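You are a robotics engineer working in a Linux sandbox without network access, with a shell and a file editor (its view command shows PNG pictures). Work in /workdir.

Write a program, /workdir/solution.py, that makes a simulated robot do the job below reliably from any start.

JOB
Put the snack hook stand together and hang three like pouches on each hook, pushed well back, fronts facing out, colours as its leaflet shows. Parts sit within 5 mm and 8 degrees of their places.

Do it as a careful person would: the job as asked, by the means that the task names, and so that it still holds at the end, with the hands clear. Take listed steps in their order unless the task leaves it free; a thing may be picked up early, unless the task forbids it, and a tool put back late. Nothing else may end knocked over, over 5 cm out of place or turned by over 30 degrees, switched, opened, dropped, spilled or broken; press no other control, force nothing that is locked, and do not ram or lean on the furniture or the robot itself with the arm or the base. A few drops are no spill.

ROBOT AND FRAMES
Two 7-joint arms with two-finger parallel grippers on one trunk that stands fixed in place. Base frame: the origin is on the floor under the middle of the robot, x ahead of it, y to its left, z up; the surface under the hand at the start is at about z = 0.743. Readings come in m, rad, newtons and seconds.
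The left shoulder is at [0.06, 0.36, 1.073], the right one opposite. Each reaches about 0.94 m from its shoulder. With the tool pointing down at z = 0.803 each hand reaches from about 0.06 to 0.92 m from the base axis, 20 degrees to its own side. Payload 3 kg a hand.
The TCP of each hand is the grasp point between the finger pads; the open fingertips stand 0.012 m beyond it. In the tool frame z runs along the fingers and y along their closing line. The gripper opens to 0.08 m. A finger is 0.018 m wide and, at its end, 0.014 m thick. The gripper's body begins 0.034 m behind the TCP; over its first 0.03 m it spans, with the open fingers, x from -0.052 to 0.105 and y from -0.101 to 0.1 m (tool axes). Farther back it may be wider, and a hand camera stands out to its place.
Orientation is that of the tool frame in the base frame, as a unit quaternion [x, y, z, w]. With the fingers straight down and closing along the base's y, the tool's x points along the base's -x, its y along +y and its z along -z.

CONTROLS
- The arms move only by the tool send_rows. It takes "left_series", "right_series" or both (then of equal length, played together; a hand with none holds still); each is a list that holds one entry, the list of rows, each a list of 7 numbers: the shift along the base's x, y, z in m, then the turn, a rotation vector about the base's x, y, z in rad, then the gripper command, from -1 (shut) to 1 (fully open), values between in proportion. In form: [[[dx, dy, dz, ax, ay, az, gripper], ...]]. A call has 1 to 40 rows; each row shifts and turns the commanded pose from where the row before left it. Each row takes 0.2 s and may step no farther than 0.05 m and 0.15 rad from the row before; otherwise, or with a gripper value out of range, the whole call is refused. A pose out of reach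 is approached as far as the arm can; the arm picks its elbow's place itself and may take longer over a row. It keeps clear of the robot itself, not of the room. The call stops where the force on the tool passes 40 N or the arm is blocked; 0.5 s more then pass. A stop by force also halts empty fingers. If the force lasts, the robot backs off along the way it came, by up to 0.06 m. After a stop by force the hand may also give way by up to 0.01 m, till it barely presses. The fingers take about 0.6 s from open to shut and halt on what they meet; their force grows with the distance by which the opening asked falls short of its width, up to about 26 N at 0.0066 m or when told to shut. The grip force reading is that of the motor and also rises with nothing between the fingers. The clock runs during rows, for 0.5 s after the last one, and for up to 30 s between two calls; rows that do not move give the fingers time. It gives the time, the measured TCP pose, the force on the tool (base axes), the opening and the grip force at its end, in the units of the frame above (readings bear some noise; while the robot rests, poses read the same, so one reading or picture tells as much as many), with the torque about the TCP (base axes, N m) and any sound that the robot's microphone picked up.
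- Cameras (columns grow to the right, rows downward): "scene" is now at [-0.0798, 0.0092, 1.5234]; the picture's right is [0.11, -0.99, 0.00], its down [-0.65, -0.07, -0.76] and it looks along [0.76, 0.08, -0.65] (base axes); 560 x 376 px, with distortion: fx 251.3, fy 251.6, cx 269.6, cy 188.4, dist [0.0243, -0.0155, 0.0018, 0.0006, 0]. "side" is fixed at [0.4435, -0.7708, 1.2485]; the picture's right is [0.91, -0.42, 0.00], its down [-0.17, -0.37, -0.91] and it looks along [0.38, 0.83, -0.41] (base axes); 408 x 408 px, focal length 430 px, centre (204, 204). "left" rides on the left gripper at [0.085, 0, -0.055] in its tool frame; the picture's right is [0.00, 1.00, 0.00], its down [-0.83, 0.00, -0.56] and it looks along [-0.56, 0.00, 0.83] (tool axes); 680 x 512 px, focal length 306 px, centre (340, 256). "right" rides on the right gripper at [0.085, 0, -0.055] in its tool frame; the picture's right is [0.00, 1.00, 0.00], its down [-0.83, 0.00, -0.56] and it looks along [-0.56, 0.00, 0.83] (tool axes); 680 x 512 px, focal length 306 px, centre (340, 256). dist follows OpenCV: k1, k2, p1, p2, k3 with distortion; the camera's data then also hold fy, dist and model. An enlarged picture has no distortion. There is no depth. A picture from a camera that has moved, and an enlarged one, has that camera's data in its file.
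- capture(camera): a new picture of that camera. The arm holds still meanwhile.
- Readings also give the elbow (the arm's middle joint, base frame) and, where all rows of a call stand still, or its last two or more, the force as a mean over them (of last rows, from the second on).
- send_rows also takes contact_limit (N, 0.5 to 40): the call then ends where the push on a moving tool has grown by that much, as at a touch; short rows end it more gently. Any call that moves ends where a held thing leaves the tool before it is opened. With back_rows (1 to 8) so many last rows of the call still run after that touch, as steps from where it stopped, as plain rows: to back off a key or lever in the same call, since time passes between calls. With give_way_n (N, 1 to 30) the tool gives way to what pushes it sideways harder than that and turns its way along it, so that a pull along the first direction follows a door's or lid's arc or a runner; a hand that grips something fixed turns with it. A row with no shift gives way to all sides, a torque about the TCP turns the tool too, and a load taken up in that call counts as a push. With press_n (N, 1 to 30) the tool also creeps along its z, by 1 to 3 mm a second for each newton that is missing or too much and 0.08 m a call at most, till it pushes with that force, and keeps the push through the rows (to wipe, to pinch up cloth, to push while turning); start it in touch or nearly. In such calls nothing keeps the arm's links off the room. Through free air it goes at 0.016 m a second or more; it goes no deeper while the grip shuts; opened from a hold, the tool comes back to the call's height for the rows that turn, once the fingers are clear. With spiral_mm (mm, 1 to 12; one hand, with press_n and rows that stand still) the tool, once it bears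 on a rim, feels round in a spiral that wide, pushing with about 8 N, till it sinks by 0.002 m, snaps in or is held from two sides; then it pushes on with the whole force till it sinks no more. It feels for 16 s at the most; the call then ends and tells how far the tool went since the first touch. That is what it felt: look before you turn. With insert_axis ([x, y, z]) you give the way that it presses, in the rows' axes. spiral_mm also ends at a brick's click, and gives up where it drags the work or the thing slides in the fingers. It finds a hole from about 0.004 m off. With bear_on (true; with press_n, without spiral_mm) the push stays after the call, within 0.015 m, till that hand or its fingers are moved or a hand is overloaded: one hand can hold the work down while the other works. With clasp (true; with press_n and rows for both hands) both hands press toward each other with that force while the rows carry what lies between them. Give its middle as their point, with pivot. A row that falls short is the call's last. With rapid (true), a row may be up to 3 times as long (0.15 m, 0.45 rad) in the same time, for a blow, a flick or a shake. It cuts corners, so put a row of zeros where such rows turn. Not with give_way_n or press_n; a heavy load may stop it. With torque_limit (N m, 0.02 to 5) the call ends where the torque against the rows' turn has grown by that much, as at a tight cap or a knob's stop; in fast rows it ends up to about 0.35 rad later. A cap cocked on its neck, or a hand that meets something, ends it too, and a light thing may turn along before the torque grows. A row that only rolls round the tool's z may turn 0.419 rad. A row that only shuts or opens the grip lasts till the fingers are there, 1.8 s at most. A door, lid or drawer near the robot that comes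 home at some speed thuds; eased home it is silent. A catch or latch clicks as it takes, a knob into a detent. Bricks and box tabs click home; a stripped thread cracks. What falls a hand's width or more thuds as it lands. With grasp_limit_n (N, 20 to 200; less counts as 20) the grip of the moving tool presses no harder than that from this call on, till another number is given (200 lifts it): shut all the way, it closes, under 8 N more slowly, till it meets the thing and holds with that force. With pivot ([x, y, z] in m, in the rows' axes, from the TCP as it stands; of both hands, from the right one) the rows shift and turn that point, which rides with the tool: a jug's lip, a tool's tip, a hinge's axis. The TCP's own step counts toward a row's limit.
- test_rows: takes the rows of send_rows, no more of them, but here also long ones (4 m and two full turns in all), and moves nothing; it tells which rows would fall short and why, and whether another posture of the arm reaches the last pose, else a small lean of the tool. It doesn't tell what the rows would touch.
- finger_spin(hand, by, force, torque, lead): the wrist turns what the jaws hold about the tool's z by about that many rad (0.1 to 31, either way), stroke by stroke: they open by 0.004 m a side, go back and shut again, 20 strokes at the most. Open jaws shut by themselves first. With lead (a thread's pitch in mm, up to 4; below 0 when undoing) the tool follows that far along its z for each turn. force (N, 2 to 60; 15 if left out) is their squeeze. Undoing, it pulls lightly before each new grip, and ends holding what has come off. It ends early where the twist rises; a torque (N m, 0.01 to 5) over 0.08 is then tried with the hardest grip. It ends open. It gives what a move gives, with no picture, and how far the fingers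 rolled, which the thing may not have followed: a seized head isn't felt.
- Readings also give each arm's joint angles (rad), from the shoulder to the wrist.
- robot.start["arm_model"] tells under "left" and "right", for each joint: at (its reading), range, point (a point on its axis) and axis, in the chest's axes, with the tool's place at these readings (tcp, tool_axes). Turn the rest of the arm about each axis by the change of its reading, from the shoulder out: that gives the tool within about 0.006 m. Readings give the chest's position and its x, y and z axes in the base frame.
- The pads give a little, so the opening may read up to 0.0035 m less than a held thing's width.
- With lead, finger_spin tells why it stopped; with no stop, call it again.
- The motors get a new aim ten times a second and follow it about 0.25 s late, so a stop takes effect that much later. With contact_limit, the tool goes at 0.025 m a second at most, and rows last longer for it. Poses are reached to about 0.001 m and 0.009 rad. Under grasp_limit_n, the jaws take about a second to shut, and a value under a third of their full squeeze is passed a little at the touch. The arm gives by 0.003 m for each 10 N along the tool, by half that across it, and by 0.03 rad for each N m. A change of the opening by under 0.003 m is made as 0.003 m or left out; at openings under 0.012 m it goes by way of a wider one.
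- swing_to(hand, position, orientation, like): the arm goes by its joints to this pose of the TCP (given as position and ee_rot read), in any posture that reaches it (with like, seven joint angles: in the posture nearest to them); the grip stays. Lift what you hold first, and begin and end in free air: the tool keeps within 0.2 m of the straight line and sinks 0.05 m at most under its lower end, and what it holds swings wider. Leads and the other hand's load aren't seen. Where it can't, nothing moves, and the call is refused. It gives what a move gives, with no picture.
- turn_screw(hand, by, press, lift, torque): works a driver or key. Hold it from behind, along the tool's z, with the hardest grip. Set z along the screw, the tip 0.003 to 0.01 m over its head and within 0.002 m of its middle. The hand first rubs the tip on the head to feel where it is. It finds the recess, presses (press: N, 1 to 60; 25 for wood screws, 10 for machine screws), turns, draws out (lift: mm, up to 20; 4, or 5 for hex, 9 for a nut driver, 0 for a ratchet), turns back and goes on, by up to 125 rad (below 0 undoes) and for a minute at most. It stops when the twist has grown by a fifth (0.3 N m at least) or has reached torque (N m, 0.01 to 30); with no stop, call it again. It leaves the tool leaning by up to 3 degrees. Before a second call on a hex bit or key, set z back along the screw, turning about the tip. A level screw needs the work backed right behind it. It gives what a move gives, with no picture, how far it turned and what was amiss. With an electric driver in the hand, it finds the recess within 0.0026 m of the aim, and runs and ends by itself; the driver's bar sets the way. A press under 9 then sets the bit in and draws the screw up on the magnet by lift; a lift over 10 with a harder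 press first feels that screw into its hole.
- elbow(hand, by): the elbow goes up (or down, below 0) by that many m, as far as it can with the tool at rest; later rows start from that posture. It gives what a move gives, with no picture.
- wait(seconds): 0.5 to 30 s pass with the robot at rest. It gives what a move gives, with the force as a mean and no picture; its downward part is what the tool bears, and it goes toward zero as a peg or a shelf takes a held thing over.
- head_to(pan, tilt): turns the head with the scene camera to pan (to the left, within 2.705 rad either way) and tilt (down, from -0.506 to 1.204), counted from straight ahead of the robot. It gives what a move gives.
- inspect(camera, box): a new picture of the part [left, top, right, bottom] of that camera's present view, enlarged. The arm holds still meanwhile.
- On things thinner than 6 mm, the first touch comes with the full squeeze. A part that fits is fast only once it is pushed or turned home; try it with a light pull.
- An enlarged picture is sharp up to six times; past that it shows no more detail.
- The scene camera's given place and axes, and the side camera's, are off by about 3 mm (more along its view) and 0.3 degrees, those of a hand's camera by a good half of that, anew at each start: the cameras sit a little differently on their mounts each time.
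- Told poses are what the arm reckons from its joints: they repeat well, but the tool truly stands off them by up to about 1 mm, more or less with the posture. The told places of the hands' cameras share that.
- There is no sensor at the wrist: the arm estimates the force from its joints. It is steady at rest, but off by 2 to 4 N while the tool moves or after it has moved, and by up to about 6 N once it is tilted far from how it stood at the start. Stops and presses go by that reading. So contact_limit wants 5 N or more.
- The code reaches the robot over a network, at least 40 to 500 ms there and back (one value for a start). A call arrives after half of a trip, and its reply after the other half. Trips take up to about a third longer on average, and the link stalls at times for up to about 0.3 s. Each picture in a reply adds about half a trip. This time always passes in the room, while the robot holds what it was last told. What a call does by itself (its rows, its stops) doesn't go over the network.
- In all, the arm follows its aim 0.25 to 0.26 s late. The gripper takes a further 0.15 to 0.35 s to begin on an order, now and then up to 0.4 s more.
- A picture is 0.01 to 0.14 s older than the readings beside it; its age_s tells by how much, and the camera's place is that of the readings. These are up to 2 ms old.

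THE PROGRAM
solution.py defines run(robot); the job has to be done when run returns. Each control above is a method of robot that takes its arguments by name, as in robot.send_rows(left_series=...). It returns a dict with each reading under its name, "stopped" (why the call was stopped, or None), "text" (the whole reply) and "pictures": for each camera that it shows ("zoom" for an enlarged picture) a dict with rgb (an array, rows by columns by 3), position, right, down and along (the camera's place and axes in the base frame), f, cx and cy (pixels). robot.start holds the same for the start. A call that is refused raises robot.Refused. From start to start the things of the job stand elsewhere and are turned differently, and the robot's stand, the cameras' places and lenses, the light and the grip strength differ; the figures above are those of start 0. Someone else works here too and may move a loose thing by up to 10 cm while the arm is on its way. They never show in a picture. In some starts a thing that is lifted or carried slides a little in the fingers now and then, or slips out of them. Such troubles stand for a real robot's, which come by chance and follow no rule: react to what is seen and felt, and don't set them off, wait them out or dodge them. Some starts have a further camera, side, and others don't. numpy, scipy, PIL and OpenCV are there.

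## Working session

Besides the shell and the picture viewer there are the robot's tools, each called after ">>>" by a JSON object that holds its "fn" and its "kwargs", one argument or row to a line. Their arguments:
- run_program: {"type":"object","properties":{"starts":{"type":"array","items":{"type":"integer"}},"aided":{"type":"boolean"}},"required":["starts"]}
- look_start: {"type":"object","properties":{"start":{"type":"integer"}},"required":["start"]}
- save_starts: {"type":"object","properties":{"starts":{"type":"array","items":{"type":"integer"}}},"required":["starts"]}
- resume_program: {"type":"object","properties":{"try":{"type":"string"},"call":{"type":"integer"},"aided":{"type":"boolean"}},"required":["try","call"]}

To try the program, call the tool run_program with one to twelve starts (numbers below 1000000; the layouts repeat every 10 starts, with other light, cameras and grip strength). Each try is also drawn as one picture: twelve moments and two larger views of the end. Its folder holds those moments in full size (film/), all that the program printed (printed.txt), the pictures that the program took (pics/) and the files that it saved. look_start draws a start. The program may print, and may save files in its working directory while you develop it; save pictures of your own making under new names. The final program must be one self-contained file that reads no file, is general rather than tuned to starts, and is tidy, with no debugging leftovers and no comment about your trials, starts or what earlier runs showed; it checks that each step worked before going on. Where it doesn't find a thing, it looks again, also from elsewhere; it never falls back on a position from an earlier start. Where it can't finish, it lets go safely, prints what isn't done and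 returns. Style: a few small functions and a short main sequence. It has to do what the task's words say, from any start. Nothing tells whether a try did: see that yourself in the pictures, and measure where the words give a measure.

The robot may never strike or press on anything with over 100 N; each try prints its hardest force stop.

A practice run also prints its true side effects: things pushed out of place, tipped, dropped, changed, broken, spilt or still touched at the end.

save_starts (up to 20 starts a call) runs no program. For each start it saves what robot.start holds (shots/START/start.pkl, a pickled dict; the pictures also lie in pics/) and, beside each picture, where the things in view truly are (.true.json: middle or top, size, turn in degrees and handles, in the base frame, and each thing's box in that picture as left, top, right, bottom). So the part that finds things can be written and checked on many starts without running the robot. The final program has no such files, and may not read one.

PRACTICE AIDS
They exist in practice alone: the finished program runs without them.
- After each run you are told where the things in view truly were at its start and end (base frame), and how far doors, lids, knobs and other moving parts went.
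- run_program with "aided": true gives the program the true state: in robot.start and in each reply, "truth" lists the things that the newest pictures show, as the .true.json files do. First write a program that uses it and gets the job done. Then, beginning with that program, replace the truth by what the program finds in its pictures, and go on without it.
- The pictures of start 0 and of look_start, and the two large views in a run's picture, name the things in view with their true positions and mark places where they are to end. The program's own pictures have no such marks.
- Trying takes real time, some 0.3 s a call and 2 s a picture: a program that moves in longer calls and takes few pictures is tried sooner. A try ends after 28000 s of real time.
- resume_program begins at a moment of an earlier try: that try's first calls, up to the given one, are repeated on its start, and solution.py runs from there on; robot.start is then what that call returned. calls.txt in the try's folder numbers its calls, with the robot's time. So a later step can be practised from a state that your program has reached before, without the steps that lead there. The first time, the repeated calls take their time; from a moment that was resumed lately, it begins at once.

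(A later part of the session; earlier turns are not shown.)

View /workdir/v/a.png

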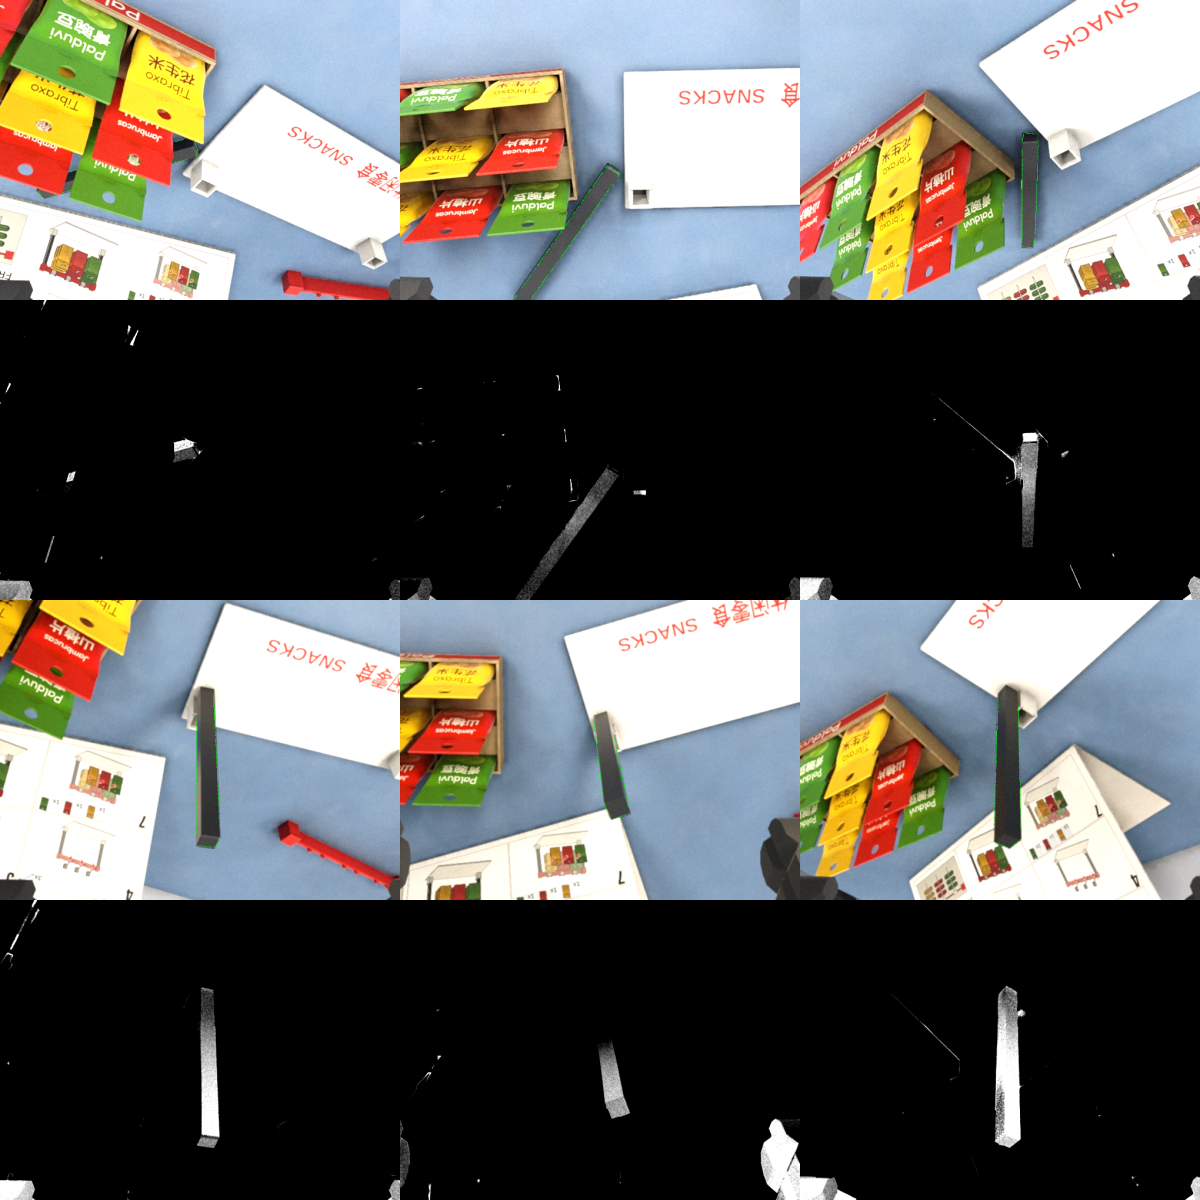

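```bash
cd /workdir && wc -l src/*.py && cat src/a_head.py src/b_things.py
```

```text
   72 src/a_head.py
  167 src/b_things.py
  262 src/c_see.py
  177 src/d_hand.py
  262 src/e_bench.py
  380 src/f_job.py
 1320 total
"""Builds the snack hook stand and hangs three like pouches on each of its hooks.

Lengths are in mm and angles in degrees. A pose is a 4 x 4 matrix in the base frame.
A thing's own x axis points away from the robot, its y to the left and its z up.
"""
from collections import Counter, namedtuple
from functools import cache, partial
from itertools import islice, product

import cv2
import numpy as np
from numpy.linalg import inv, norm
from scipy.spatial.transform import Rotation


class Trouble(Exception):
    """A step did not work."""


# ---------------------------------------------------------------- poses

def at(x=0.0, y=0.0, z=0.0, yaw=0.0, pitch=0.0, roll=0.0):
    pose = np.eye(4)
    if yaw or pitch or roll:
        pose[:3, :3] = Rotation.from_euler("ZYX", [yaw, pitch, roll], degrees=True).as_matrix()
    pose[:3, 3] = x, y, z
    return pose


def hold(x=0.0, y=0.0, z=0.0, lean=0.0, tip=0.0, spin=0.0):
    """A tool pointing down. Lean brings its wrist toward the robot, tip to the right;
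    spin swings its camera from the robot's side round to the right."""
    return at(x, y, z, pitch=-lean, roll=tip) @ at(yaw=spin, pitch=180)


def tiptoe(x, y, z, lean, spin=0):
    """A tool whose fingertips stand at that height."""
    return hold(x, y, z + 12 * np.cos(np.radians(lean)) + 9 * abs(np.sin(np.radians(lean))), lean, spin=spin)


def lookout(point, heading, distance, lean):
    """The tool pose whose camera faces the point from that distance."""
    return at(*point, yaw=heading) @ hold(lean=lean) @ at(0.562 * distance - 85, 0, 55 - 0.827 * distance)


def spot(pose):
    return pose[:3, 3]


def yaw_of(pose):
    return np.degrees(np.arctan2(-pose[0, 1], pose[1, 1]))


def tilt_of(pose):
    return np.degrees(np.arccos(np.clip(pose[2, 2], -1, 1)))


def level(pose):
    return at(*spot(pose), yaw_of(pose))


def carry(pose, points):
    return np.asarray(points) @ pose[:3, :3].T + spot(pose)


def turn_between(start, end):
    return Rotation.from_matrix(end[:3, :3] @ start[:3, :3].T).as_rotvec()


def near(one, other, distance, angle):
    return (norm(spot(one) - spot(other)) <= distance
            and np.degrees(norm(turn_between(one, other))) <= angle)


# ---------------------------------------------------------------- things

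Grip = namedtuple("Grip", "pose width opening squeeze", defaults=[80])


class Shape:
    """A tint and a body of boxes: middle x, y, z, then half sizes. Bulges are boxes without edges.
    Proof is the least score at which it counts as seen."""

    def __init__(self, name, tint, boxes, hole=0, bulges=(), proof=0.3):
        self.name, self.tint, self.hole, self.edged, self.proof = name, tint, hole, len(boxes), proof
        self.boxes, self.pivot = np.array([*boxes, *bulges], float), np.zeros(3)
        self.radius = norm(abs(self.boxes[:, :3]) + self.boxes[:, 3:], axis=1).max()

    def outline(self, width, count, eye=None):
        """Pairs of points just inside and outside the edges. Given an eye, only those of the
        silhouette, and the edges of steel blocks that are in sight."""
        rng = np.random.default_rng(0)
        share = self.boxes[:self.edged, 3:].ravel() ** 0.8
        box, axis = np.divmod(rng.choice(share.size, count, p=share / share.sum()), 3)
        middle, half, along = self.boxes[box, :3], self.boxes[box, 3:], np.eye(3)[axis]
        out = rng.choice([-1, 1], (count, 3)) * (1 - along)
        edge = middle + half * (out + along * rng.uniform(-0.9, 0.9, (count, 1)))
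        step = width * rng.uniform(0.2, 1, (count, 1))
        pairs = np.array([edge - np.minimum(step, half) * out, edge + step * out])
        if eye is not None:
            crease = self.hides(eye, edge + 0.2 * out, np.inf)
            across = np.cross(along, edge - eye)
            across *= step * np.sign((across * out).sum(1, keepdims=True)) / norm(across, axis=1, keepdims=True)
            pairs = np.where(crease[:, None], [edge - across, edge + across], pairs)
            glinting = (self.tint == "steel") & (np.median(half, axis=1) > 2) & ~self.hides(eye, edge + 0.2 * out, 1)
            pairs = pairs[:, glinting | ~crease]
        if self.hole:
            angle = np.linspace(0, 2 * np.pi, count // 8, endpoint=False)
            ring = np.column_stack([0 * angle, np.cos(angle), np.sin(angle)])
            step = np.minimum(step[:len(ring)], self.hole)
            pairs = np.hstack([pairs, [ring * (self.hole + step), ring * (self.hole - step)]])
        return pairs

    def hides(self, eye, points, depth):
        """Which rays from the eye through the points meet the body within that depth."""
        rays = (points - eye)[:, None] + 1e-9
        middle, half = (self.boxes[:, :3] - eye) / rays, self.boxes[:, 3:] / abs(rays)
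        enter, leave = (middle - half).max(2), (middle + half).min(2)
        return ((enter < leave) & (enter < depth) & (leave > 0)).any(1)

    def bounds(self, pose):
        """Middles and half sizes of the upright boxes that enclose its boxes at that pose."""
        return carry(pose, self.boxes[:, :3]), self.boxes[:, 3:] @ abs(pose[:3, :3]).T

    def lowest(self, pose):
        return np.subtract(*self.bounds(pose))[:, 2].min()


class Part(Shape):
    """A shape that gets picked up: by a usual grip where it stands, by a handle (the best first) where
    it has fallen. Its first box is the main one, and its twins are the moves that leave it the same.
    Set down with a tilt up to its sway, it rights itself."""

    def __init__(self, name, tint, boxes, usual, handles, twins=(at(),), sway=0, **details):
        super().__init__(name, tint, boxes, **details)
        self.usual, self.handles, self.twins, self.pivot = usual, handles, twins, self.boxes[0, :3]
        topple = at(roll=90) if self.boxes[0, 3] > self.boxes[0, 4] else at(pitch=90)
        self.attitudes = {"ready": at(), "standing": at(), "on one side": topple, "on the other": inv(topple)}
        self.sways = [at(pitch=pitch) for pitch in {0, -sway, sway}]


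class Thing:
    """A shape at a pose. It is not sure while it is handled or missing."""

    def __init__(self, shape, pose):
        self.shape, self.pose, self.home = shape, pose, pose
        self.sure, self.mounted = True, False

    def middle(self):
        return carry(self.pose, self.shape.pivot)

    def twins(self):
        return sorted((self.pose @ twin for twin in self.shape.twins), key=lambda pose: -pose[0, 0])

    def hides(self, eye, points, depth):
        return self.shape.hides(carry(inv(self.pose), eye), carry(inv(self.pose), points), depth)

    def within(self, support, margin):
        middle, half = self.shape.bounds(inv(support.pose) @ self.pose)
        top = support.shape.boxes[0]
        return (abs(middle - top[:3]) + half < top[3:] - margin)[:, :2].all()

    def apart(self, other, gap):
        middle, half = other.shape.bounds(inv(self.pose) @ other.pose)
        boxes = self.shape.boxes[:, None]
        return (abs(boxes[..., :3] - middle) > boxes[..., 3:] + half + gap).any(2)

    def meets(self, other, gap):
        if norm(spot(self.pose) - spot(other.pose)) > self.shape.radius + other.shape.radius + gap:
            return False
        apart = self.apart(other, gap)
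        return not (apart.all() or (apart | other.apart(self, gap).T).all())


@cache
def gripper(opening):
    fingers = [(0, side * (opening / 2 + y), z, half_x, half_y, half_z) for side in (-1, 1)
               for y, z, half_x, half_y, half_z in ((7, 2.5, 9, 7, 9.5), (18, -21, 11, 10, 14))]
    body = [(0, 0, -70, 21, 102, 36), (-41, 0, -65, 11, 30, 17), (0, 0, -185, 50, 50, 79)]
    camera = [(91, 0, -67, 17, 16, 17), (50, 0, -80, 30, 16, 10)]
    return Shape("gripper", None, fingers + body + camera)


def pads(opening):
    return Shape("finger pad", "black",
                 [(0.2, side * (opening / 2 + 5), 2.55, 8.85, 4.67, 7.45) for side in (-1, 1)])


def handles(axis, width, points, squeeze=80):
    """The grips from all round that close along that axis on one of the points."""
    turn = {"x": at(yaw=90), "y": at(), "z": at(roll=90)}[axis]
    return [Grip(at(*point) @ turn @ hold(lean=lean, spin=spin), width, min(width + 22, 80), squeeze)
            for point, lean, spin in product(points, range(-180, 180, 9), (0, 180))]


def pouch(tint):
    pinch = hold(0, -18, -4, tip=18, spin=90) @ at(z=-12)
    return Part(tint + " pouch", tint, [(0, 0, -43, 1, 33, 57)], hole=6, bulges=[(0, 0, -62, 9.5, 20, 25)],
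                usual=[Grip(at(z=-100, pitch=-lean) @ at(z=100) @ pinch, 1.8, 28) for lean in range(7)],
                handles=handles("y", 66, [(0, 0, -42), (0, 0, -80)], squeeze=14)
                + handles("x", 1.8, [(0, -19, -4), (0, 19, -4)]) + handles("y", 66, [(0, 0, 0)], squeeze=6))


SOCKETS = (-135, 135)
SEATS = (80, 0, -80)
TABLE = Shape("table", None, [(800, 0, -50, 2000, 2000, 50)])
TOP = Shape("table top", "blue", [(350, 0, -15, 350, 650, 15)])
LINK = Shape("arm", None, [(0, 0, 0, 60, 60, 60)])
HOLDER = Shape("holder", "wood", [(0, 0, 6, 35, 60, 6)] + [(0, y, 24, 14, 14, 12) for y in (-30, 30)])
REST = Shape("hook rest", "wood", [(-20, 0, 4, 40, 75, 4), (0, 0, 26, 2.5, 75, 19)])
CARTON = Shape("carton", "wood", [(0, 0, -90, 70, 114, 14)])
BANNER = Shape("carton's banner", "red", [(-70, 0, -90, 3, 114, 14)])
BASE = Shape("base", "grey", [(0, 0, 4, 75, 150, 4)] + [(50, y, 23, 11.5, 11.5, 15) for y in SOCKETS])
BASE_EDGES = Shape("base", "steel", BASE.boxes, proof=0.55)
POSTS = Shape("pair of uprights", "black", [(50, y, 123, 8, 8, 85) for y in SOCKETS], proof=0.35)
UPRIGHT = Part("upright", "black", [(0, 0, 100, 8, 8, 100)],
               usual=[Grip(hold(z=188, lean=32), 16, 36)],
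               handles=handles("y", 16, [(0, 0, 180), (0, 0, 150), (0, 0, 110)]),
               twins=[at(0, 0, z, yaw, 0, roll) for yaw in (0, 90, 180, 270) for z, roll in ((0, 0), (200, 180))],
               proof=0.35)
BAR = Part("cross bar", "red", [(0, 0, 14.1, 2.5, 124, 11.9)]
           + [(0, y, 13.75, 11.5, 11.5, 13.75) for y in SOCKETS]
           + [(0, y + lug, 29, 2.5, 1.5, 3) for y in SEATS for lug in (-15, 15)],
           usual=[Grip(hold(z=22, tip=-14, spin=-90), 4.8, 30)],
           handles=handles("y", 34.6, [(0, y, 32) for y in (0, 80, -80)])
           + handles("y", 23, [(9, y, 14) for y in SOCKETS])
           + handles("z", 23.8, [(0, y, 14) for y in SEATS]) + handles("x", 4.8, [(0, y, 14) for y in SEATS]),
           twins=[at(), at(yaw=180)], sway=18, proof=0.45)
HOOK = Part("hook", "steel", [(-49.5, 0, 0, 44, 1.4, 1.4), (0, 0, 20.3, 5.75, 11, 1.7)]
            + [(x, 0, 6.5, 1.4, 11, 12.5) for x in (-4.35, 4.35)]
            + [(-93 - x, 0, 0.4 * x, 1.25, 1.3, 1.3) for x in np.arange(1.25, 12, 2.5)],
            usual=[Grip(hold(z=23, tip=-22, spin=-90), 11.3, 30)],
            handles=handles("x", 11.3, [(0, 0, 19), (0, -8, 12), (0, 8, 12)])
            + handles("y", 22, [(0, 0, 10)]) + handles("z", 28, [(0, 0, 8)])
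            + [grip for axis in "yz" for grip in handles(axis, 2.8, [(-30, 0, 0), (-75, 0, 0)])],
            sway=18, proof=0.5)
TIP = Shape("hook's tip", "steel", [(-75.5, 0, 0, 17.5, 1.4, 1.4), *HOOK.boxes[2:]], proof=0.55)
POUCHES = {tint: pouch(tint) for tint in ("green", "red", "yellow")}
HEADERS = {tint: Shape(tint + " pouch", tint, [(0, 0, -4, 1, 33, 18)], hole=6, proof=0.2) for tint in POUCHES}
```

```bash
cd /workdir && cat src/c_see.py src/d_hand.py
```

```text
# ---------------------------------------------------------------- seeing

HUES = {"red": (358, 18, 0.15), "yellow": (45, 18, 0.45), "green": (105, 40, 0.2), "wood": (32, 16, 0.25),
        "blue": (210, 35, 0.08)}
CORNERS = np.array(list(product((-1, 1), repeat=3)))
QUARTER_TURNS = Rotation.create_group("O")


def ramp(value, low, high):
    return np.clip((value - low) / (high - low), 0, 1)


def read(image, pixels):
    return cv2.remap(image, *pixels, cv2.INTER_LINEAR, borderMode=cv2.BORDER_REPLICATE)


def contrast(colours, others):
    return ramp(abs(colours - others) @ np.ones(3, np.float32), 0, 0.3)


def greyness(shades):
    red, green, blue = cv2.split(shades)
    light = np.maximum(np.maximum(red, green), blue)
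    return ramp((light - np.minimum(np.minimum(red, green), blue)) / (light + 0.02), 0.22, 0.1)


class View:
    """A picture with its camera's pose, and the things (screens) that hide parts of it."""

    def __init__(self, picture, shift=0.0, white=1.0, screens=()):
        self.rgb = (picture["rgb"] / white).astype(np.float32)
        self.shade = np.sqrt(self.rgb)
        self.eye = 1000 * np.array(picture["position"]) + shift
        self.axes = np.column_stack([picture[key] for key in ("right", "down", "along")])
        self.focal, self.centre = float(picture["f"]), np.array([picture["cx"], picture["cy"]])
        self.size = np.array(self.rgb.shape[1::-1])
        self.screens, self.tints = screens, {}

    def pixels(self, points):
        seen = (points - self.eye) @ self.axes
        return seen[..., :2] * self.focal / np.maximum(seen[..., 2:], 1) + self.centre

    def shows(self, points, tint="any"):
        """Which points are in plain view, and not in front of a screen of that tint."""
        shown = (abs(self.pixels(points) - self.size / 2) < self.size / 2 - 2).all(1)
        for screen in self.screens:
            shown &= ~screen.hides(self.eye, points, np.inf if screen.shape.tint == tint else 1)
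        return shown

    def project(self, poses, points):
        """The columns and the rows at which a thing's points show, for each of its poses."""
        seen = self.axes.T @ (np.asarray(poses) - at(*self.eye) + at())[:, :3]
        points = np.vstack([np.transpose(points), np.ones(len(points))])
        seen = np.float32(seen.swapaxes(0, 1)) @ np.float32(points)
        return seen[:2] * (self.focal / np.maximum(seen[2], 1)) + np.float32(self.centre - 0.5)[:, None, None]

    def tint(self, name):
        """How well each pixel has that tint, from 0 to 1. For steel, how much it is a thin line."""
        if name not in self.tints:
            hue, strength, light = cv2.split(cv2.cvtColor(self.rgb + 0.02, cv2.COLOR_RGB2HSV))
            dark = ramp(light, 0.62, 0.35)
            if name == "black":
                share = dark * ramp(strength * light, 0.13, 0.06)
            elif name == "grey":
                share = (1 - dark) * ramp(strength, 0.27, 0.1)
            elif name == "steel":
                ground = cv2.medianBlur(np.uint8(np.minimum(160 * self.shade, 255)), 11) / np.float32(160)
                line = abs(cv2.GaussianBlur(self.shade, (3, 3), 0.6) - ground)
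                line -= 0.7 * cv2.morphologyEx(ground, cv2.MORPH_GRADIENT, np.ones((7, 7)))
                share = ramp(line.sum(2), 0.04, 0.12) * ramp(strength, 0.35, 0.2) * (light > 0.25)
                share = cv2.dilate(share * (cv2.blur(self.tint("red"), (5, 5)) < 0.05), np.ones((3, 3)))
            else:
                middle, span, least = HUES[name]
                off = abs((hue - middle + 180) % 360 - 180)
                share = ramp(off, span, 0.6 * span) * ramp(strength, least, least + 0.25)
            self.tints[name] = share.astype(np.float32)
        return self.tints[name]

    def spare(self, tint):
        """The same, with the known things of that tint blotted out."""
        image = np.pad(self.tint(tint)[1:-1, 1:-1], 1)
        for screen in self.screens:
            for box in screen.shape.boxes if screen.shape.tint in (tint, None) else ():
                corners = self.pixels(carry(screen.pose, box[:3] + (box[3:] + 3) * CORNERS))
                cv2.fillConvexPoly(image, cv2.convexHull(np.int32(corners.clip(-9999, 9999))), 0)
        return image


def match(shape, poses, view, pairs, wary=True):
    """For each pose, the sum over the pairs of how the tint falls off from inside to outside.
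    Bare steel has no tint of its own, so any change of colour counts there; a wary match
    also wants no change along the edge, and a hook's rod to be grey."""
    inner, outer = (view.project(poses, points) for points in pairs)
    if shape.tint != "steel":
        return (read(view.tint(shape.tint), inner) - read(view.tint(shape.tint), outer)).sum(1)
    inside = read(view.shade, inner)
    score = contrast(inside, read(view.shade, outer))
    if wary:
        middle, (right, down) = (inner + outer) / 2, (outer - inner) / 2
        along = (read(view.shade, middle + step) for step in ([down, -right], [-down, right]))
        score = 2.4 * (score * np.maximum(greyness(inside), pairs[0, :, 0] > -7) - contrast(*along))
    return score.sum(1)


def around(guess, steps, pivot=np.zeros(3)):
    """Poses at these steps (x, y, z, then turns about x, y, z) from the guess, in its own axes."""
    moves = np.tile(np.eye(4), (len(steps), 1, 1))
    moves[:, :3, :3] = Rotation.from_rotvec(steps[:, 3:], degrees=True).as_matrix()
    moves[:, :3, 3] = steps[:, :3] + pivot - moves[:, :3, :3] @ pivot
    return guess @ moves


def fit(shape, guess, views, doubt, wary=False):
    """The pose near the guess whose silhouette suits the views best, and how well (0 to 1)."""
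    rng = np.random.default_rng(0)
    doubt = np.array(doubt, float)
    grain = min(norm(view.eye - spot(guess)) / view.focal for view in views)
    pose, best, scatter = guess, np.zeros(6), np.eye(6)
    for width in np.geomspace(max(1.5 * doubt[:3].max(), 3 * grain), max(0.8, 2 * grain), 3):
        sights = []
        for view in views:
            pairs = shape.outline(width, 1200, carry(inv(pose), view.eye))
            pairs = pairs[:, view.shows(carry(pose, pairs[0])) & view.shows(carry(pose, pairs[1]), shape.tint)]
            sights += [(view, pairs)] * (pairs.size > 0)
        count = sum(pairs.shape[1] for _, pairs in sights)
        if count < 20:
            return guess, 0.0
        for _ in range(6):
            tries = rng.multivariate_normal(best, scatter, 300)
            poses = around(guess, tries * doubt, shape.pivot)
            scores = sum(match(shape, poses, *sight, wary) for sight in sights) / count
            elite = np.argsort(0.004 * (tries ** 2).sum(1) - scores)[:40]
            spread, best = tries[elite] - best, tries[elite[:15]].mean(0)
            scatter = 1.5 * spread.T @ spread / len(elite) + 1e-4 * np.eye(6)
        pose = around(guess, best[None] * doubt, shape.pivot)[0]
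        scatter = 4 * scatter + 0.03 * np.eye(6)
    return pose, float(scores[elite[0]])


def refit(shape, guess, views, doubt):
    pose, score = fit(shape, guess, views, doubt)
    if score < shape.proof:
        raise Trouble(f"the {shape.name} is not where it should be")
    return pose


def register(view, shape, pose, point):
    """Shifts the view to show a fixed thing just at that pose, which cancels its errors at the point."""
    seen, score = fit(shape, pose, [view], (2, 2, 1, 0, 0, 0.3))
    if score > shape.proof:
        view.eye = view.eye + point - carry(seen @ inv(pose), point)
    return score > shape.proof


def shortlist(shape, poses, views, width, count, spacing=30):
    """The best few of many poses, no two of them at the same spot."""
    (inner, outer), scores = shape.outline(width, 160), np.zeros(len(poses))
    for view in views:
        image = view.spare(shape.tint)
        for some in np.array_split(np.arange(len(poses)), 100):
            scores[some] += (read(image, view.project(poses[some], inner))
                             - read(image, view.project(poses[some], outer))).sum(1)
    middles = poses[:, :3, :3] @ shape.pivot + poses[:, :3, 3]
    for _ in range(count):
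        yield poses[scores.argmax()]
        scores[norm(middles - middles[scores.argmax()], axis=1) < spacing] = -np.inf


def ranked(shape, guesses, views, doubt):
    """The fits from these guesses, best first; what is largely hidden counts for less."""
    fits, body = [], shape.outline(1, 160)[0]
    for guess in guesses:
        pose, score = fit(shape, guess, views, doubt, wary=True)
        shown = np.mean([view.shows(carry(pose, body)) for view in views])
        fits.append((pose, score * min(1, 1.5 * shown)))
    return sorted(fits, key=lambda item: -item[1])


def search(shape, views, z, y_range, count=1, step=8):
    """Where such things stand at that height, facing the robot more or less."""
    grid = np.arange(470, 1050, step), np.arange(*y_range, step), z, 0, 0, np.arange(-48, 49, 8)
    poses = around(at(), np.array(np.meshgrid(*grid), float).reshape(6, -1).T)
    found = []
    for pose, score in ranked(shape, shortlist(shape, poses, views, 1.2 * step, count + 4), views,
                              (6, 6, 0, 0, 0, 5)):
        if score > shape.proof and not any(near(pose, other, 70, 180) for other in found):
            found.append(pose)
    return found


def within_reach(points):
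    return abs(points[..., 0] - 730) < 250


def fallen_poses(shape, views, ground, radius):
    """Likely poses of a thing that lies anyhow near that point of the table. They are grown
    from points that have its tint in all views that show them."""
    rng, count = np.random.default_rng(0), 200000
    points = ground + rng.uniform((-radius, -radius, 2), (radius, radius, 16), (1000, 1000, 3))
    points[..., 2] += 200 * rng.random(1000) ** 6
    tinted = [read(view.spare(shape.tint), np.float32(view.pixels(points).T)).T > 0.5 for view in views]
    points, votes = points[sum(tinted) > 1], sum(tinted)[sum(tinted) > 1]
    points = points[(votes >= sum(view.shows(points, shape.tint) for view in views)) & within_reach(points)]
    if not len(points):
        return []
    askew = rng.normal(0, 0.5, (count, 3)) * (rng.random((count, 1)) < 0.3)
    turns = (Rotation.from_rotvec(askew) * Rotation.from_rotvec(rng.uniform(0, (0, 0, np.pi), (count, 3)))
             * QUARTER_TURNS[rng.integers(24, size=count)])
    spots = rng.choice(points, count) - turns.apply(rng.choice(shape.outline(20, 300)[0], count))
    poses = around(at(), np.hstack([spots, turns.as_rotvec(degrees=True)]))
    for width, kept in ((14, 200), (10, 80), (7, 40), (5, 25)):
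        steps = rng.normal(0, loose(shape, width / 2), (count // 5 // kept, 6))
        poses = np.vstack([around(pose, steps * rng.random((len(steps), 1)), shape.pivot)
                           for pose in shortlist(shape, poses, views, width, kept, 15)])
    return list(shortlist(shape, poses, views, 5, 6))


def flips(shape, pose):
    """The poses that a part which lies along the same line may have."""
    axis = shape.boxes[0, 3:].argmax()
    turns = QUARTER_TURNS[abs(QUARTER_TURNS.as_matrix()[:, axis, axis]) > 0.5].as_rotvec(degrees=True)
    return around(pose, np.hstack([0 * turns, turns]), shape.pivot)


def loose(shape, distance):
    """The doubt about a part whose ends may be off by that distance in any direction."""
    half = shape.boxes[0, 3:]
    return np.r_[[distance] * 3, np.degrees(distance / np.maximum(np.sqrt(half @ half - half ** 2), 30))]


def right_way_round(pose, views):
    """A pouch's pose, turned so that its plain end is the top and its white labels are at the back."""
    def colours(view, patch):
        return (read(view.rgb, view.project([pose], patch))[0] + 0.02)[view.shows(carry(pose, patch))]

    def plainness(view, top):
        seen = colours(view, list(product([0], [*range(-24, -9), *range(10, 25)], range(top - 22, top))))
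        return -np.log((seen / seen.sum(1, keepdims=True)).std(0).sum()) if len(seen) > 400 else np.nan

    if np.nansum([plainness(view, -72) - plainness(view, 8) for view in views]) > 2:
        pose = pose @ at(z=-86, roll=180)
    votes = pose[0, 0]
    for view in views:
        eye = carry(inv(pose), view.eye)
        seen = colours(view, list(product([8 * np.sign(eye[0])], range(-16, 17), range(-75, -64))))
        votes += np.where(seen.min(1) > 0.75 * seen.max(1), 1, -1).sum() * (eye[0] / norm(eye)) ** 3
    return pose if votes > 0 else pose @ at(yaw=180)


def leaflet_votes(view):
    """The order of the colours, from the robot's left, in each drawing of the filled stand."""
    masks = {tint: view.tint(tint) > 0.5 for tint in POUCHES}
    inked = cv2.dilate(np.any(list(masks.values()), axis=0).astype(np.uint8), np.ones((3, 3)))
    count, labels, boxes, _ = cv2.connectedComponentsWithStats(inked)
    votes = Counter()
    for label in range(1, count):
        columns = {tint: np.nonzero(mask & (labels == label))[1] for tint, mask in masks.items()}
        if boxes[label, 2:4].max() < 0.2 * view.focal and min(map(len, columns.values())) > 25:
            votes[tuple(sorted(columns, key=lambda tint: -np.median(columns[tint])))] += 1
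    return votes


# ---------------------------------------------------------------- a hand

class Hand:
    def __init__(self, robot, side):
        self.robot, self.side, self.sign = robot, side, 1 if side == "left" else -1
        self.shoulder = np.array([60, 360 * self.sign, 1073])
        self.opening, self.offset, self.white = 80, np.zeros(3), np.ones(3)
        self.load = self.grasp = self.last_grip = self.lens = self.lens_pose = None
        self.note(robot.start)

    def note(self, reply):
        self.pose = at(*1000 * np.array(reply[self.side + "_position"]))
        self.pose[:3, :3] = Rotation.from_quat(reply[self.side + "_ee_rot"]).as_matrix()
        self.width = 1000 * reply[self.side + "_grip_width"]
        self.twisted = abs(reply[self.side + "_joint angles"][2]) > 0.9
        if self.load:
            self.load.pose = self.pose @ inv(self.grasp)
        return reply

    def wrist(self, pose):
        behind = carry(pose, [0, 0, -207])
        across = np.cross(np.cross(pose[:3, 2], self.shoulder - behind), pose[:3, 2])
        return behind + 88 * across / norm(across)

    def slack(self, pose):
        """How much farther than to this pose the arm could stretch."""
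        return 719 - norm(self.wrist(pose) - self.shoulder)

    def reaches(self, pose):
        """Whether the arm is long enough, and the wrist can bend and spin that far."""
        (x, y, z), span = self.wrist(pose) - self.shoulder, 719 - self.slack(pose)
        heading = np.arctan2(y, x)
        droop = np.arccos(min(span / 786 + 60.6 / span, 1)) + 0.21 - np.arcsin(z / span)
        bend = np.arctan2(-pose[2, 2], pose[:2, 2] @ (np.cos(heading), np.sin(heading))) - droop
        return span < 713 and bend > -0.35 and abs(np.degrees(self.split(pose)[6] - heading) + 45 * self.sign) < 155

    def bodies(self, poses, opening=None):
        """The hand at each of these poses: as it is, or empty and with that opening."""
        for pose in poses:
            yield Thing(gripper(round(opening or self.width)), pose)
            wrist = self.wrist(pose)
            yield from (Thing(LINK, at(*wrist + part * (self.shoulder - wrist))) for part in (0, 0.15))
            if self.load and not opening:
                yield Thing(self.load.shape, pose @ inv(self.grasp))

    def split(self, pose):
        """Position, tilt and spin, the spin counted within the wrist's range."""
        turn = Rotation.from_matrix(pose[:3, :3] * (-1, 1, -1))
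        low = -np.pi * (1 + self.sign / 4)
        spin = (2 * np.arctan2(*turn.as_quat()[2:]) - low) % (2 * np.pi) + low
        return np.r_[spot(pose), (turn * Rotation.from_rotvec([0, 0, -spin])).as_rotvec(), spin]

    @staticmethod
    def join(parts):
        pose = at(*parts[:3])
        pose[:3, :3] = Rotation.from_rotvec(parts[3:6]).as_matrix()
        return pose @ hold(spin=np.degrees(parts[6]))

    def path(self, corners, step=40, turn=0.145):
        poses, corners = [corners[0]], [self.split(corner) for corner in corners]
        for start, change in zip(corners, np.diff(corners, axis=0)):
            count = int(max(norm(change[:3]) / step, (norm(change[3:6]) + abs(change[6])) / turn)) + 1
            poses += [self.join(start + change * (k + 1) / count) for k in range(count)]
        return poses

    def series(self, poses):
        rows = [[*(spot(b) - spot(a)) / 1000, *turn_between(a, b), self.opening / 40 - 1]
                for a, b in zip(poses, poses[1:])]
        return {self.side + "_series": [np.array(rows).tolist()]}

    def can_follow(self, corners):
        try:
            reply = self.robot.test_rows(**self.series(self.path([self.pose, *corners], 400, 0.8)))
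        except self.robot.Refused:
            return False
        return "fall short" not in reply["text"]

    def send(self, poses, **limits):
        """Goes through the poses and tells whether a touch ended that."""
        for first in range(0, len(poses) - 1, 40):
            reply = self.robot.send_rows(**self.series(poses[first:first + 41]), **limits)
            stopped = self.note(reply)["stopped"]
            if self.load and (self.width < self.opening + 0.8 or "left the tool" in str(stopped)):
                name, self.load = self.load.shape.name, None
                raise Trouble(f"the {name} slipped out of the fingers")
            if stopped and not limits:
                raise Trouble(stopped)
            if stopped:
                return True
        return False

    def move(self, goal, step=40, **limits):
        return self.send(self.path([self.pose, goal], step), **limits)

    def slide_with(self, right, middle, shift, turn):
        """Clasps what lies between this hand and the right one, moves its middle and lets go."""
        step = [*shift / 25000, 0, 0, np.radians(turn) / 25, 1]
        rows = [[[0] * 6 + [1]] * 12 + [np.array(step).tolist()] * 25]
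        reply = self.robot.send_rows(left_series=rows, right_series=rows, clasp=True, press_n=20,
                                     pivot=((middle - spot(right.pose)) / 1000).tolist())
        for hand in (self, right):
            hand.note(reply)
            hand.move(at(y=12 * hand.sign) @ hand.pose, 4)
            hand.rise(50, 15)

    def untwist(self):
        """Swings the elbow back on top, which has wandered sideways over many moves."""
        self.note(self.robot.swing_to(hand=self.side, position=(spot(self.pose) / 1000).tolist(),
                                      orientation=[0, 1, 0, 0], like=[0, 0, 0, 2, 0, 1, 0]))

    def follow(self, corners):
        for corner in corners:
            if not near(corner, self.pose, 5, 3):
                self.move(corner, 30 if self.load else 45)

    def trim(self, goal, step=15):
        for _ in range(3):
            if not near(self.pose, goal, 0.6, 0.25):
                self.move(goal, step)
        if not near(self.pose, goal, 3, 2):
            raise Trouble(f"the {self.side} hand fell short")

    def rise(self, height, step=40):
        self.move(at(z=height) @ self.pose, step)

    def feel(self, goal, height=12):
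        """Sinks slowly from that height through the goal, and tells whether it touched."""
        self.trim(at(z=height) @ goal)
        return self.move(at(z=-6) @ goal, 2, contact_limit=5)

    def grip(self, opening):
        if opening != self.opening:
            self.opening = opening
            self.send([self.pose] * 4)

    def take(self, thing, grip):
        thing.sure, self.last_grip = False, grip
        self.grip(max(grip.width - grip.squeeze, 0))
        leeway = 1 + grip.width / 20
        if not (self.opening + 1 if self.opening else grip.width - leeway) < self.width < grip.width + leeway:
            raise Trouble(f"the grasp missed the {thing.shape.name}")
        self.load, self.grasp = thing, inv(thing.pose) @ self.pose

    def release(self, clearance, height):
        width = max(self.width, self.last_grip.width)
        self.load = self.last_grip = None
        self.grip(min(width + clearance, 80))
        self.rise(height, height / 4)

    def calibrate(self):
        """Learns the camera's colour cast, and where it truly sits, from the open fingers."""
        self.grip(80)
        picture = self.robot.capture(camera=self.side)["pictures"][self.side]
        self.lens, self.lens_pose = View(picture), self.pose
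        flanks = [(9, side * y, z) for side in (-1, 1) for y, z in ((52, 0), (52, 4), (57, -18), (59, -22))]
        self.white = np.median(read(self.lens.rgb, self.lens.project([self.pose], flanks))[0], axis=0)
        seen = refit(pads(self.width), self.pose, [View(picture, 0, self.white)], (2.5, 2, 2.5, 0, 0, 0))
        self.offset = spot(inv(seen) @ self.pose)

    def look(self, point=None, radius=0, screens=()):
        """A view, enlarged about the point if one is given."""
        if point is None:
            picture = self.robot.capture(camera=self.side)["pictures"][self.side]
        else:
            lens, point = self.lens, carry(self.lens_pose @ inv(self.pose), point)
            part = radius * lens.focal / ((point - lens.eye) @ lens.axes[:, 2]) / lens.size[1]
            half = lens.size * np.clip(part, 0.1, 0.5)
            middle = np.clip(lens.pixels(point), half, lens.size - half)
            box = [int(edge) for edge in (*(middle - half), *(middle + half))]
            picture = self.robot.inspect(camera=self.side, box=box)["pictures"]["zoom"]
        return View(picture, self.pose[:3, :3] @ self.offset, self.white, [self.screen(), *screens])

    def screen(self):
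        boxes = gripper(round(self.width)).boxes[:5] + (0, 0, 0, 2, 1.5, 1.5)
        return Thing(Shape("gripper", None, boxes), self.pose)
```

```bash
cd /workdir && cat src/e_bench.py
```

```text
# ---------------------------------------------------------------- both hands among the things

HEADROOM = 285
PEEK = at(-35, 0, 80)
READY, ANYHOW = ["ready"], ["ready", "standing", "on one side", "on the other"]
SKEWS = [at(yaw=yaw, roll=roll) for yaw, roll in product((0, -22, 22), repeat=2) if yaw or roll]


class Bench:
    """The table, the things known to be on it, and the two hands."""

    def __init__(self, robot):
        self.left, self.right = self.hands = Hand(robot, "left"), Hand(robot, "right")
        self.table, self.top, self.base = 743, None, Thing(BASE, at())
        self.things, self.setbacks = [], 0

    def other(self, hand):
        return self.left if hand is self.right else self.right

    def hand_for(self, thing):
        return self.right if thing.shape.hole else self.left

    def known(self, but=None):
        return [thing for thing in self.things if thing.sure and thing is not but]

    def clear(self, bodies, gap, but=None):
        obstacles = [Thing(TABLE, at(z=self.table)), *self.known(but)]
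        return not any(body.meets(obstacle, gap) for body in bodies for obstacle in obstacles)

    def door(self, hand, pose, opening=None, but=None):
        """From where the hand can go straight up: that pose, or one drawn out from under the hooks."""
        for door in (at(x=-back) @ pose for back in range(0, 240, 20)):
            if not self.clear(hand.bodies([door], opening), 0, but):
                return None
            if self.clear(hand.bodies([at(z=z) @ door for z in range(25, 250, 25)], opening), 3, but):
                return door
        return None

    def raised(self, hand, pose, height):
        pose = at(z=max(0, self.table + height - spot(pose)[2])) @ pose
        while hand.slack(pose) < 4:
            pose[:2, 3] += 0.01 * (hand.shoulder - spot(pose))[:2]
        return pose

    def route(self, hand, goal, lowest=HEADROOM):
        """The corners of a clear way to the goal: out, up, across, down and in."""
        doors = [end if (door := self.door(hand, end)) is None else door for end in (hand.pose, goal)]
        for height in range(0 if hand.load else lowest, 500, 30):
            across = [self.raised(hand, door, height) for door in doors]
            if self.clear(hand.bodies(hand.path(across, 25)[1:-1]), 12):
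                return [doors[0], *across, doors[1], goal]
        raise Trouble(f"the {hand.side} hand has no clear way")

    def stand_aside(self, hand):
        hand.follow(self.route(hand, hold(520, 520 * hand.sign, self.table + 360)))
        if hand.twisted and not hand.load:
            hand.untwist()

    def travel(self, hand, goal, lowest=HEADROOM):
        if not near(goal, hand.pose, 5, 3):
            if hand.twisted and not hand.load:
                self.stand_aside(hand)
            other, route = self.other(hand), self.route(hand, goal, lowest)
            passing = product(hand.bodies(hand.path([hand.pose, *route])), other.bodies([other.pose]))
            if any(mine.meets(its, 20) for mine, its in passing):
                self.stand_aside(other)
            hand.follow(route)

    def both(self, point=None, radius=0, screens=()):
        return [hand.look(point, radius, [self.other(hand).screen(), *screens]) for hand in self.hands]

    def look_round(self, point, radius, lean=10):
        """Views of the point from both sides and from above."""
        hand, views = self.left if point[1] > 50 else self.right, []
        aim = np.clip(point, (590, -600, self.table), (950, 700, self.table + 150))
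        if norm(spot(self.other(hand).pose)[:2] - point[:2]) < 400:
            self.stand_aside(self.other(hand))
        for heading, slant in ((35, lean), (0, -18), (-35, lean)):
            self.travel(hand, self.raised(hand, lookout(aim, heading, 430, slant), 0), 260)
            hand.grip(80)
            views.append(hand.look(point, radius, self.known()))
        return views

    def sightings(self, thing, guesses, views):
        """The fits of a missing thing that put it to rest on something, and not in another's place."""
        def possible(other):
            alike = [it.middle() - other.middle() for it in self.known() if it.shape is thing.shape]
            return (other.middle()[2] > self.table - 3 and not self.clear([other], 8)
                    and all(norm(offset) > 14 for offset in alike))

        return [(pose, score) for pose, score in ranked(thing.shape, guesses, views, loose(thing.shape, 4))
                if possible(Thing(thing.shape, pose))]

    def examine(self, thing):
        """Learns from close views exactly how the thing lies."""
        shape, thing.sure, score = thing.shape, False, 0
        views = self.look_round(thing.middle(), shape.boxes[0, 3:].max() + 45)
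        guesses = [thing.pose, *fallen_poses(shape, views, np.r_[thing.middle()[:2], self.table], 80)]
        for _ in range(3):
            for thing.pose, score in self.sightings(thing, guesses, views)[:1]:
                guesses = flips(shape, thing.pose)
        if shape.hole:
            thing.pose = right_way_round(thing.pose, views)
        thing.sure = score > shape.proof
        return thing.sure

    def track_down(self, thing, hints):
        """Looks for a missing thing: where it was last, then where it came from, then all over."""
        shape, last, home = thing.shape, thing.middle()[:2], spot(thing.home)[:2]
        hints, examined = [thing.pose, thing.home, *hints], []
        for where, lean in ((0.8 * last + 0.2 * home, 10), (0.2 * last + 0.8 * home, 0), (last, -5),
                            ((700, -350), 0), ((700, 50), 10), ((700, 450), 0)):
            ground = np.r_[where, self.table]
            views = self.look_round(ground, 400, lean)
            for pose, score in self.sightings(thing, hints + fallen_poses(shape, views, ground, 280), views)[:3]:
                thing.pose = pose
                if score > 0.8 * shape.proof and all(norm(thing.middle() - it) > 30 for it in examined):
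                    examined.append(thing.middle())
                    if self.examine(thing):
                        return
        thing.pose = hints[0]
        raise Trouble(f"the {shape.name} was not found")

    def suits(self, hand, tool, grip, but=None, gap=3):
        """Whether the hand can come to that pose, and shut and open there."""
        return (hand.reaches(tool)
                and all(self.clear(hand.bodies([tool], width), gap, but) for width in (grip.opening, grip.width + 9))
                and self.door(hand, at(z=35) @ tool, grip.opening, but) is not None)

    def usual_grip(self, thing, pose):
        """The usual grip that would take the thing at that pose, if there is one."""
        hand = self.hand_for(thing)
        for grip in thing.shape.usual if tilt_of(pose) < 12 else []:
            if (self.suits(hand, level(pose) @ grip.pose, grip, thing)
                    and self.clear(hand.bodies([level(pose) @ PEEK @ grip.pose], grip.opening), 3, thing)):
                return grip
        return None

    def places(self, thing, attitude):
        """Free places where the thing can rest that way, the handiest first."""
        turn = thing.shape.attitudes[attitude]
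        settled = at(*-carry(turn, thing.shape.pivot)[:2], -thing.shape.lowest(turn)) @ turn
        spots = [at(x, y, self.table) for x, y in product(range(580, 790, 40), range(-450, 601, 75))]
        spots.sort(key=lambda it: norm(spot(it) - thing.middle()) - 3 * min(it[0, 3], 660))
        gap, places = 15 if attitude in READY else 35, []
        for middle, support, margin in [(it, self.top, 30) for it in spots] + [(self.base.pose @ at(-45, 0, 8), self.base, 0)]:
            for yaw in sorted(range(-150, 181, 30), key=abs):
                place = middle @ at(yaw=yaw) @ settled
                there = Thing(thing.shape, at(z=gap + 1) @ place)
                if (there.within(support, margin) and self.clear([there], gap, thing)
                        and (attitude not in READY or self.usual_grip(thing, place))):
                    places.append(place)
        return places

    def holds(self, thing, attitudes, skews, gap):
        """The ways to take the thing by a handle so as to rest it in one of these attitudes, the steepest
        first. Fingers that come a little askew square it up as they shut."""
        options, rng = [], np.random.default_rng(self.setbacks)
        for (rank, grip), attitude in product(enumerate(thing.shape.handles), attitudes):
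            after = tilt_of(thing.shape.attitudes[attitude] @ grip.pose)
            for pose, skew in product(thing.twins(), skews) if after > 115 else ():
                tool = pose @ grip.pose @ skew
                merit = (min(tilt_of(tool), after + 10) + 10 * tool[2, 0] + 200 * np.trace(skew)
                         - rank / 7 + 8 * self.setbacks * rng.random())
                options += [(merit, tool, grip, attitude)] * int(tilt_of(tool) > 115)
        for (_, tool, grip, attitude), hand in product(sorted(options, key=lambda it: -it[0]), self.hands):
            lift = next((z for z in (4, 9, 14) if self.suits(hand, at(z=z) @ tool, grip, gap=gap)), None)
            if lift and self.door(hand, at(z=lift) @ tool @ at(z=-35), grip.opening) is not None:
                pose = tool @ inv(grip.pose)
                yield hand, pose, grip._replace(pose=inv(pose) @ at(z=lift) @ tool), attitude

    def first_shift(self, thing, holds, places, wanted):
        """The first hand, pose, grip and wanted place with which the arm can make the whole move."""
        for hand, pose, grip, attitude in holds:
            hand_shape = gripper(round(grip.opening))
            fitting = (place for place in places(attitude) if hand_shape.lowest(place @ grip.pose) > self.table + 3
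                       and not near(place, pose, 20, 15)
                       and self.suits(hand, place @ grip.pose, grip, thing) and wanted(place))
            for place in islice(fitting, 2):
                start, end = pose @ grip.pose, place @ grip.pose
                if hand.can_follow([self.raised(hand, start, HEADROOM), start, self.raised(hand, end, 200), end]):
                    return hand, pose, grip, place
        return None

    def plan_shift(self, thing):
        """A shift that stands the thing up, or else lays it where that can be done."""
        def standing_up():
            return self.first_shift(thing, self.holds(thing, READY, sways, 3), places, np.any)

        def leads_on(place):
            if id(place) not in verdicts:
                thing.pose, before = place, thing.pose
                verdicts[id(place)] = self.usual_grip(thing, place) or standing_up()
                thing.pose = before
            return verdicts[id(place)]

        for hand in self.hands:
            self.stand_aside(hand)
        places, sways, verdicts = cache(partial(self.places, thing)), thing.shape.sways, {}
        plan = (standing_up()
                or self.first_shift(thing, self.holds(thing, ANYHOW, sways + SKEWS, 3), places, leads_on)
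                or self.first_shift(thing, self.holds(thing, ANYHOW, sways + SKEWS, -4), places, np.any))
        if not plan:
            raise Trouble(f"the {thing.shape.name} lies where it cannot be gripped")
        return plan

    def put_down(self, hand, place):
        thing = hand.load
        self.travel(hand, at(z=35) @ place @ hand.grasp)
        if hand.feel(place @ hand.grasp, 35):
            hand.rise(1)
        hand.release(16, 35)
        thing.pose = place

    def shift(self, thing):
        hand, pose, grip, place = self.plan_shift(thing)
        hand.grip(grip.opening)
        self.travel(hand, pose @ grip.pose @ at(z=-35))
        hand.trim(pose @ grip.pose @ at(z=-35))
        thing.pose, thing.sure = pose, False
        if any(hand.move(at(z=z) @ pose @ grip.pose, 2, contact_limit=5) for z in (0, -6)):
            hand.rise(1.5)
        hand.take(thing, grip)
        hand.rise(35, 8)
        self.put_down(hand, place)
        if not self.examine(thing):
            raise Trouble(f"the {thing.shape.name} did not stay where it was put")

    def make_ready(self, thing):
        """Gets the thing to stand where a usual grip can take it, and returns that grip."""
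        for _ in range(4):
            for pose in thing.twins():
                if grip := self.usual_grip(thing, pose):
                    thing.pose = pose
                    return grip
            self.shift(thing)
        raise Trouble(f"the {thing.shape.name} would not stand up")

    def pick(self, hand, thing, grip):
        shape = HEADERS[thing.shape.tint] if thing.shape.hole else thing.shape
        hand.grip(grip.opening)
        self.travel(hand, self.raised(hand, level(thing.pose) @ PEEK @ grip.pose, 0))
        thing.sure = False
        view = hand.look(screens=self.known())
        pose = level(refit(shape, thing.pose, [view], (2.5, 2.5, 0.5, 0, 0, 2)))
        hand.trim(at(z=30) @ pose @ grip.pose)
        hand.trim(pose @ grip.pose, 8)
        thing.pose = hand.pose @ inv(thing.shape.usual[0].pose)
        hand.take(thing, grip)
        hand.rise(55, 12)

    def fetch(self, thing, goal, watch):
        """Brings the thing to the goal in its usual grip, with the other hand watching from that pose."""
        hand = self.hand_for(thing)
        if not hand.load:
            grip = self.make_ready(thing)
            self.travel(self.other(hand), watch)
            self.pick(hand, thing, grip)
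        self.travel(hand, goal @ hand.grasp)
        self.travel(self.other(hand), watch)
```

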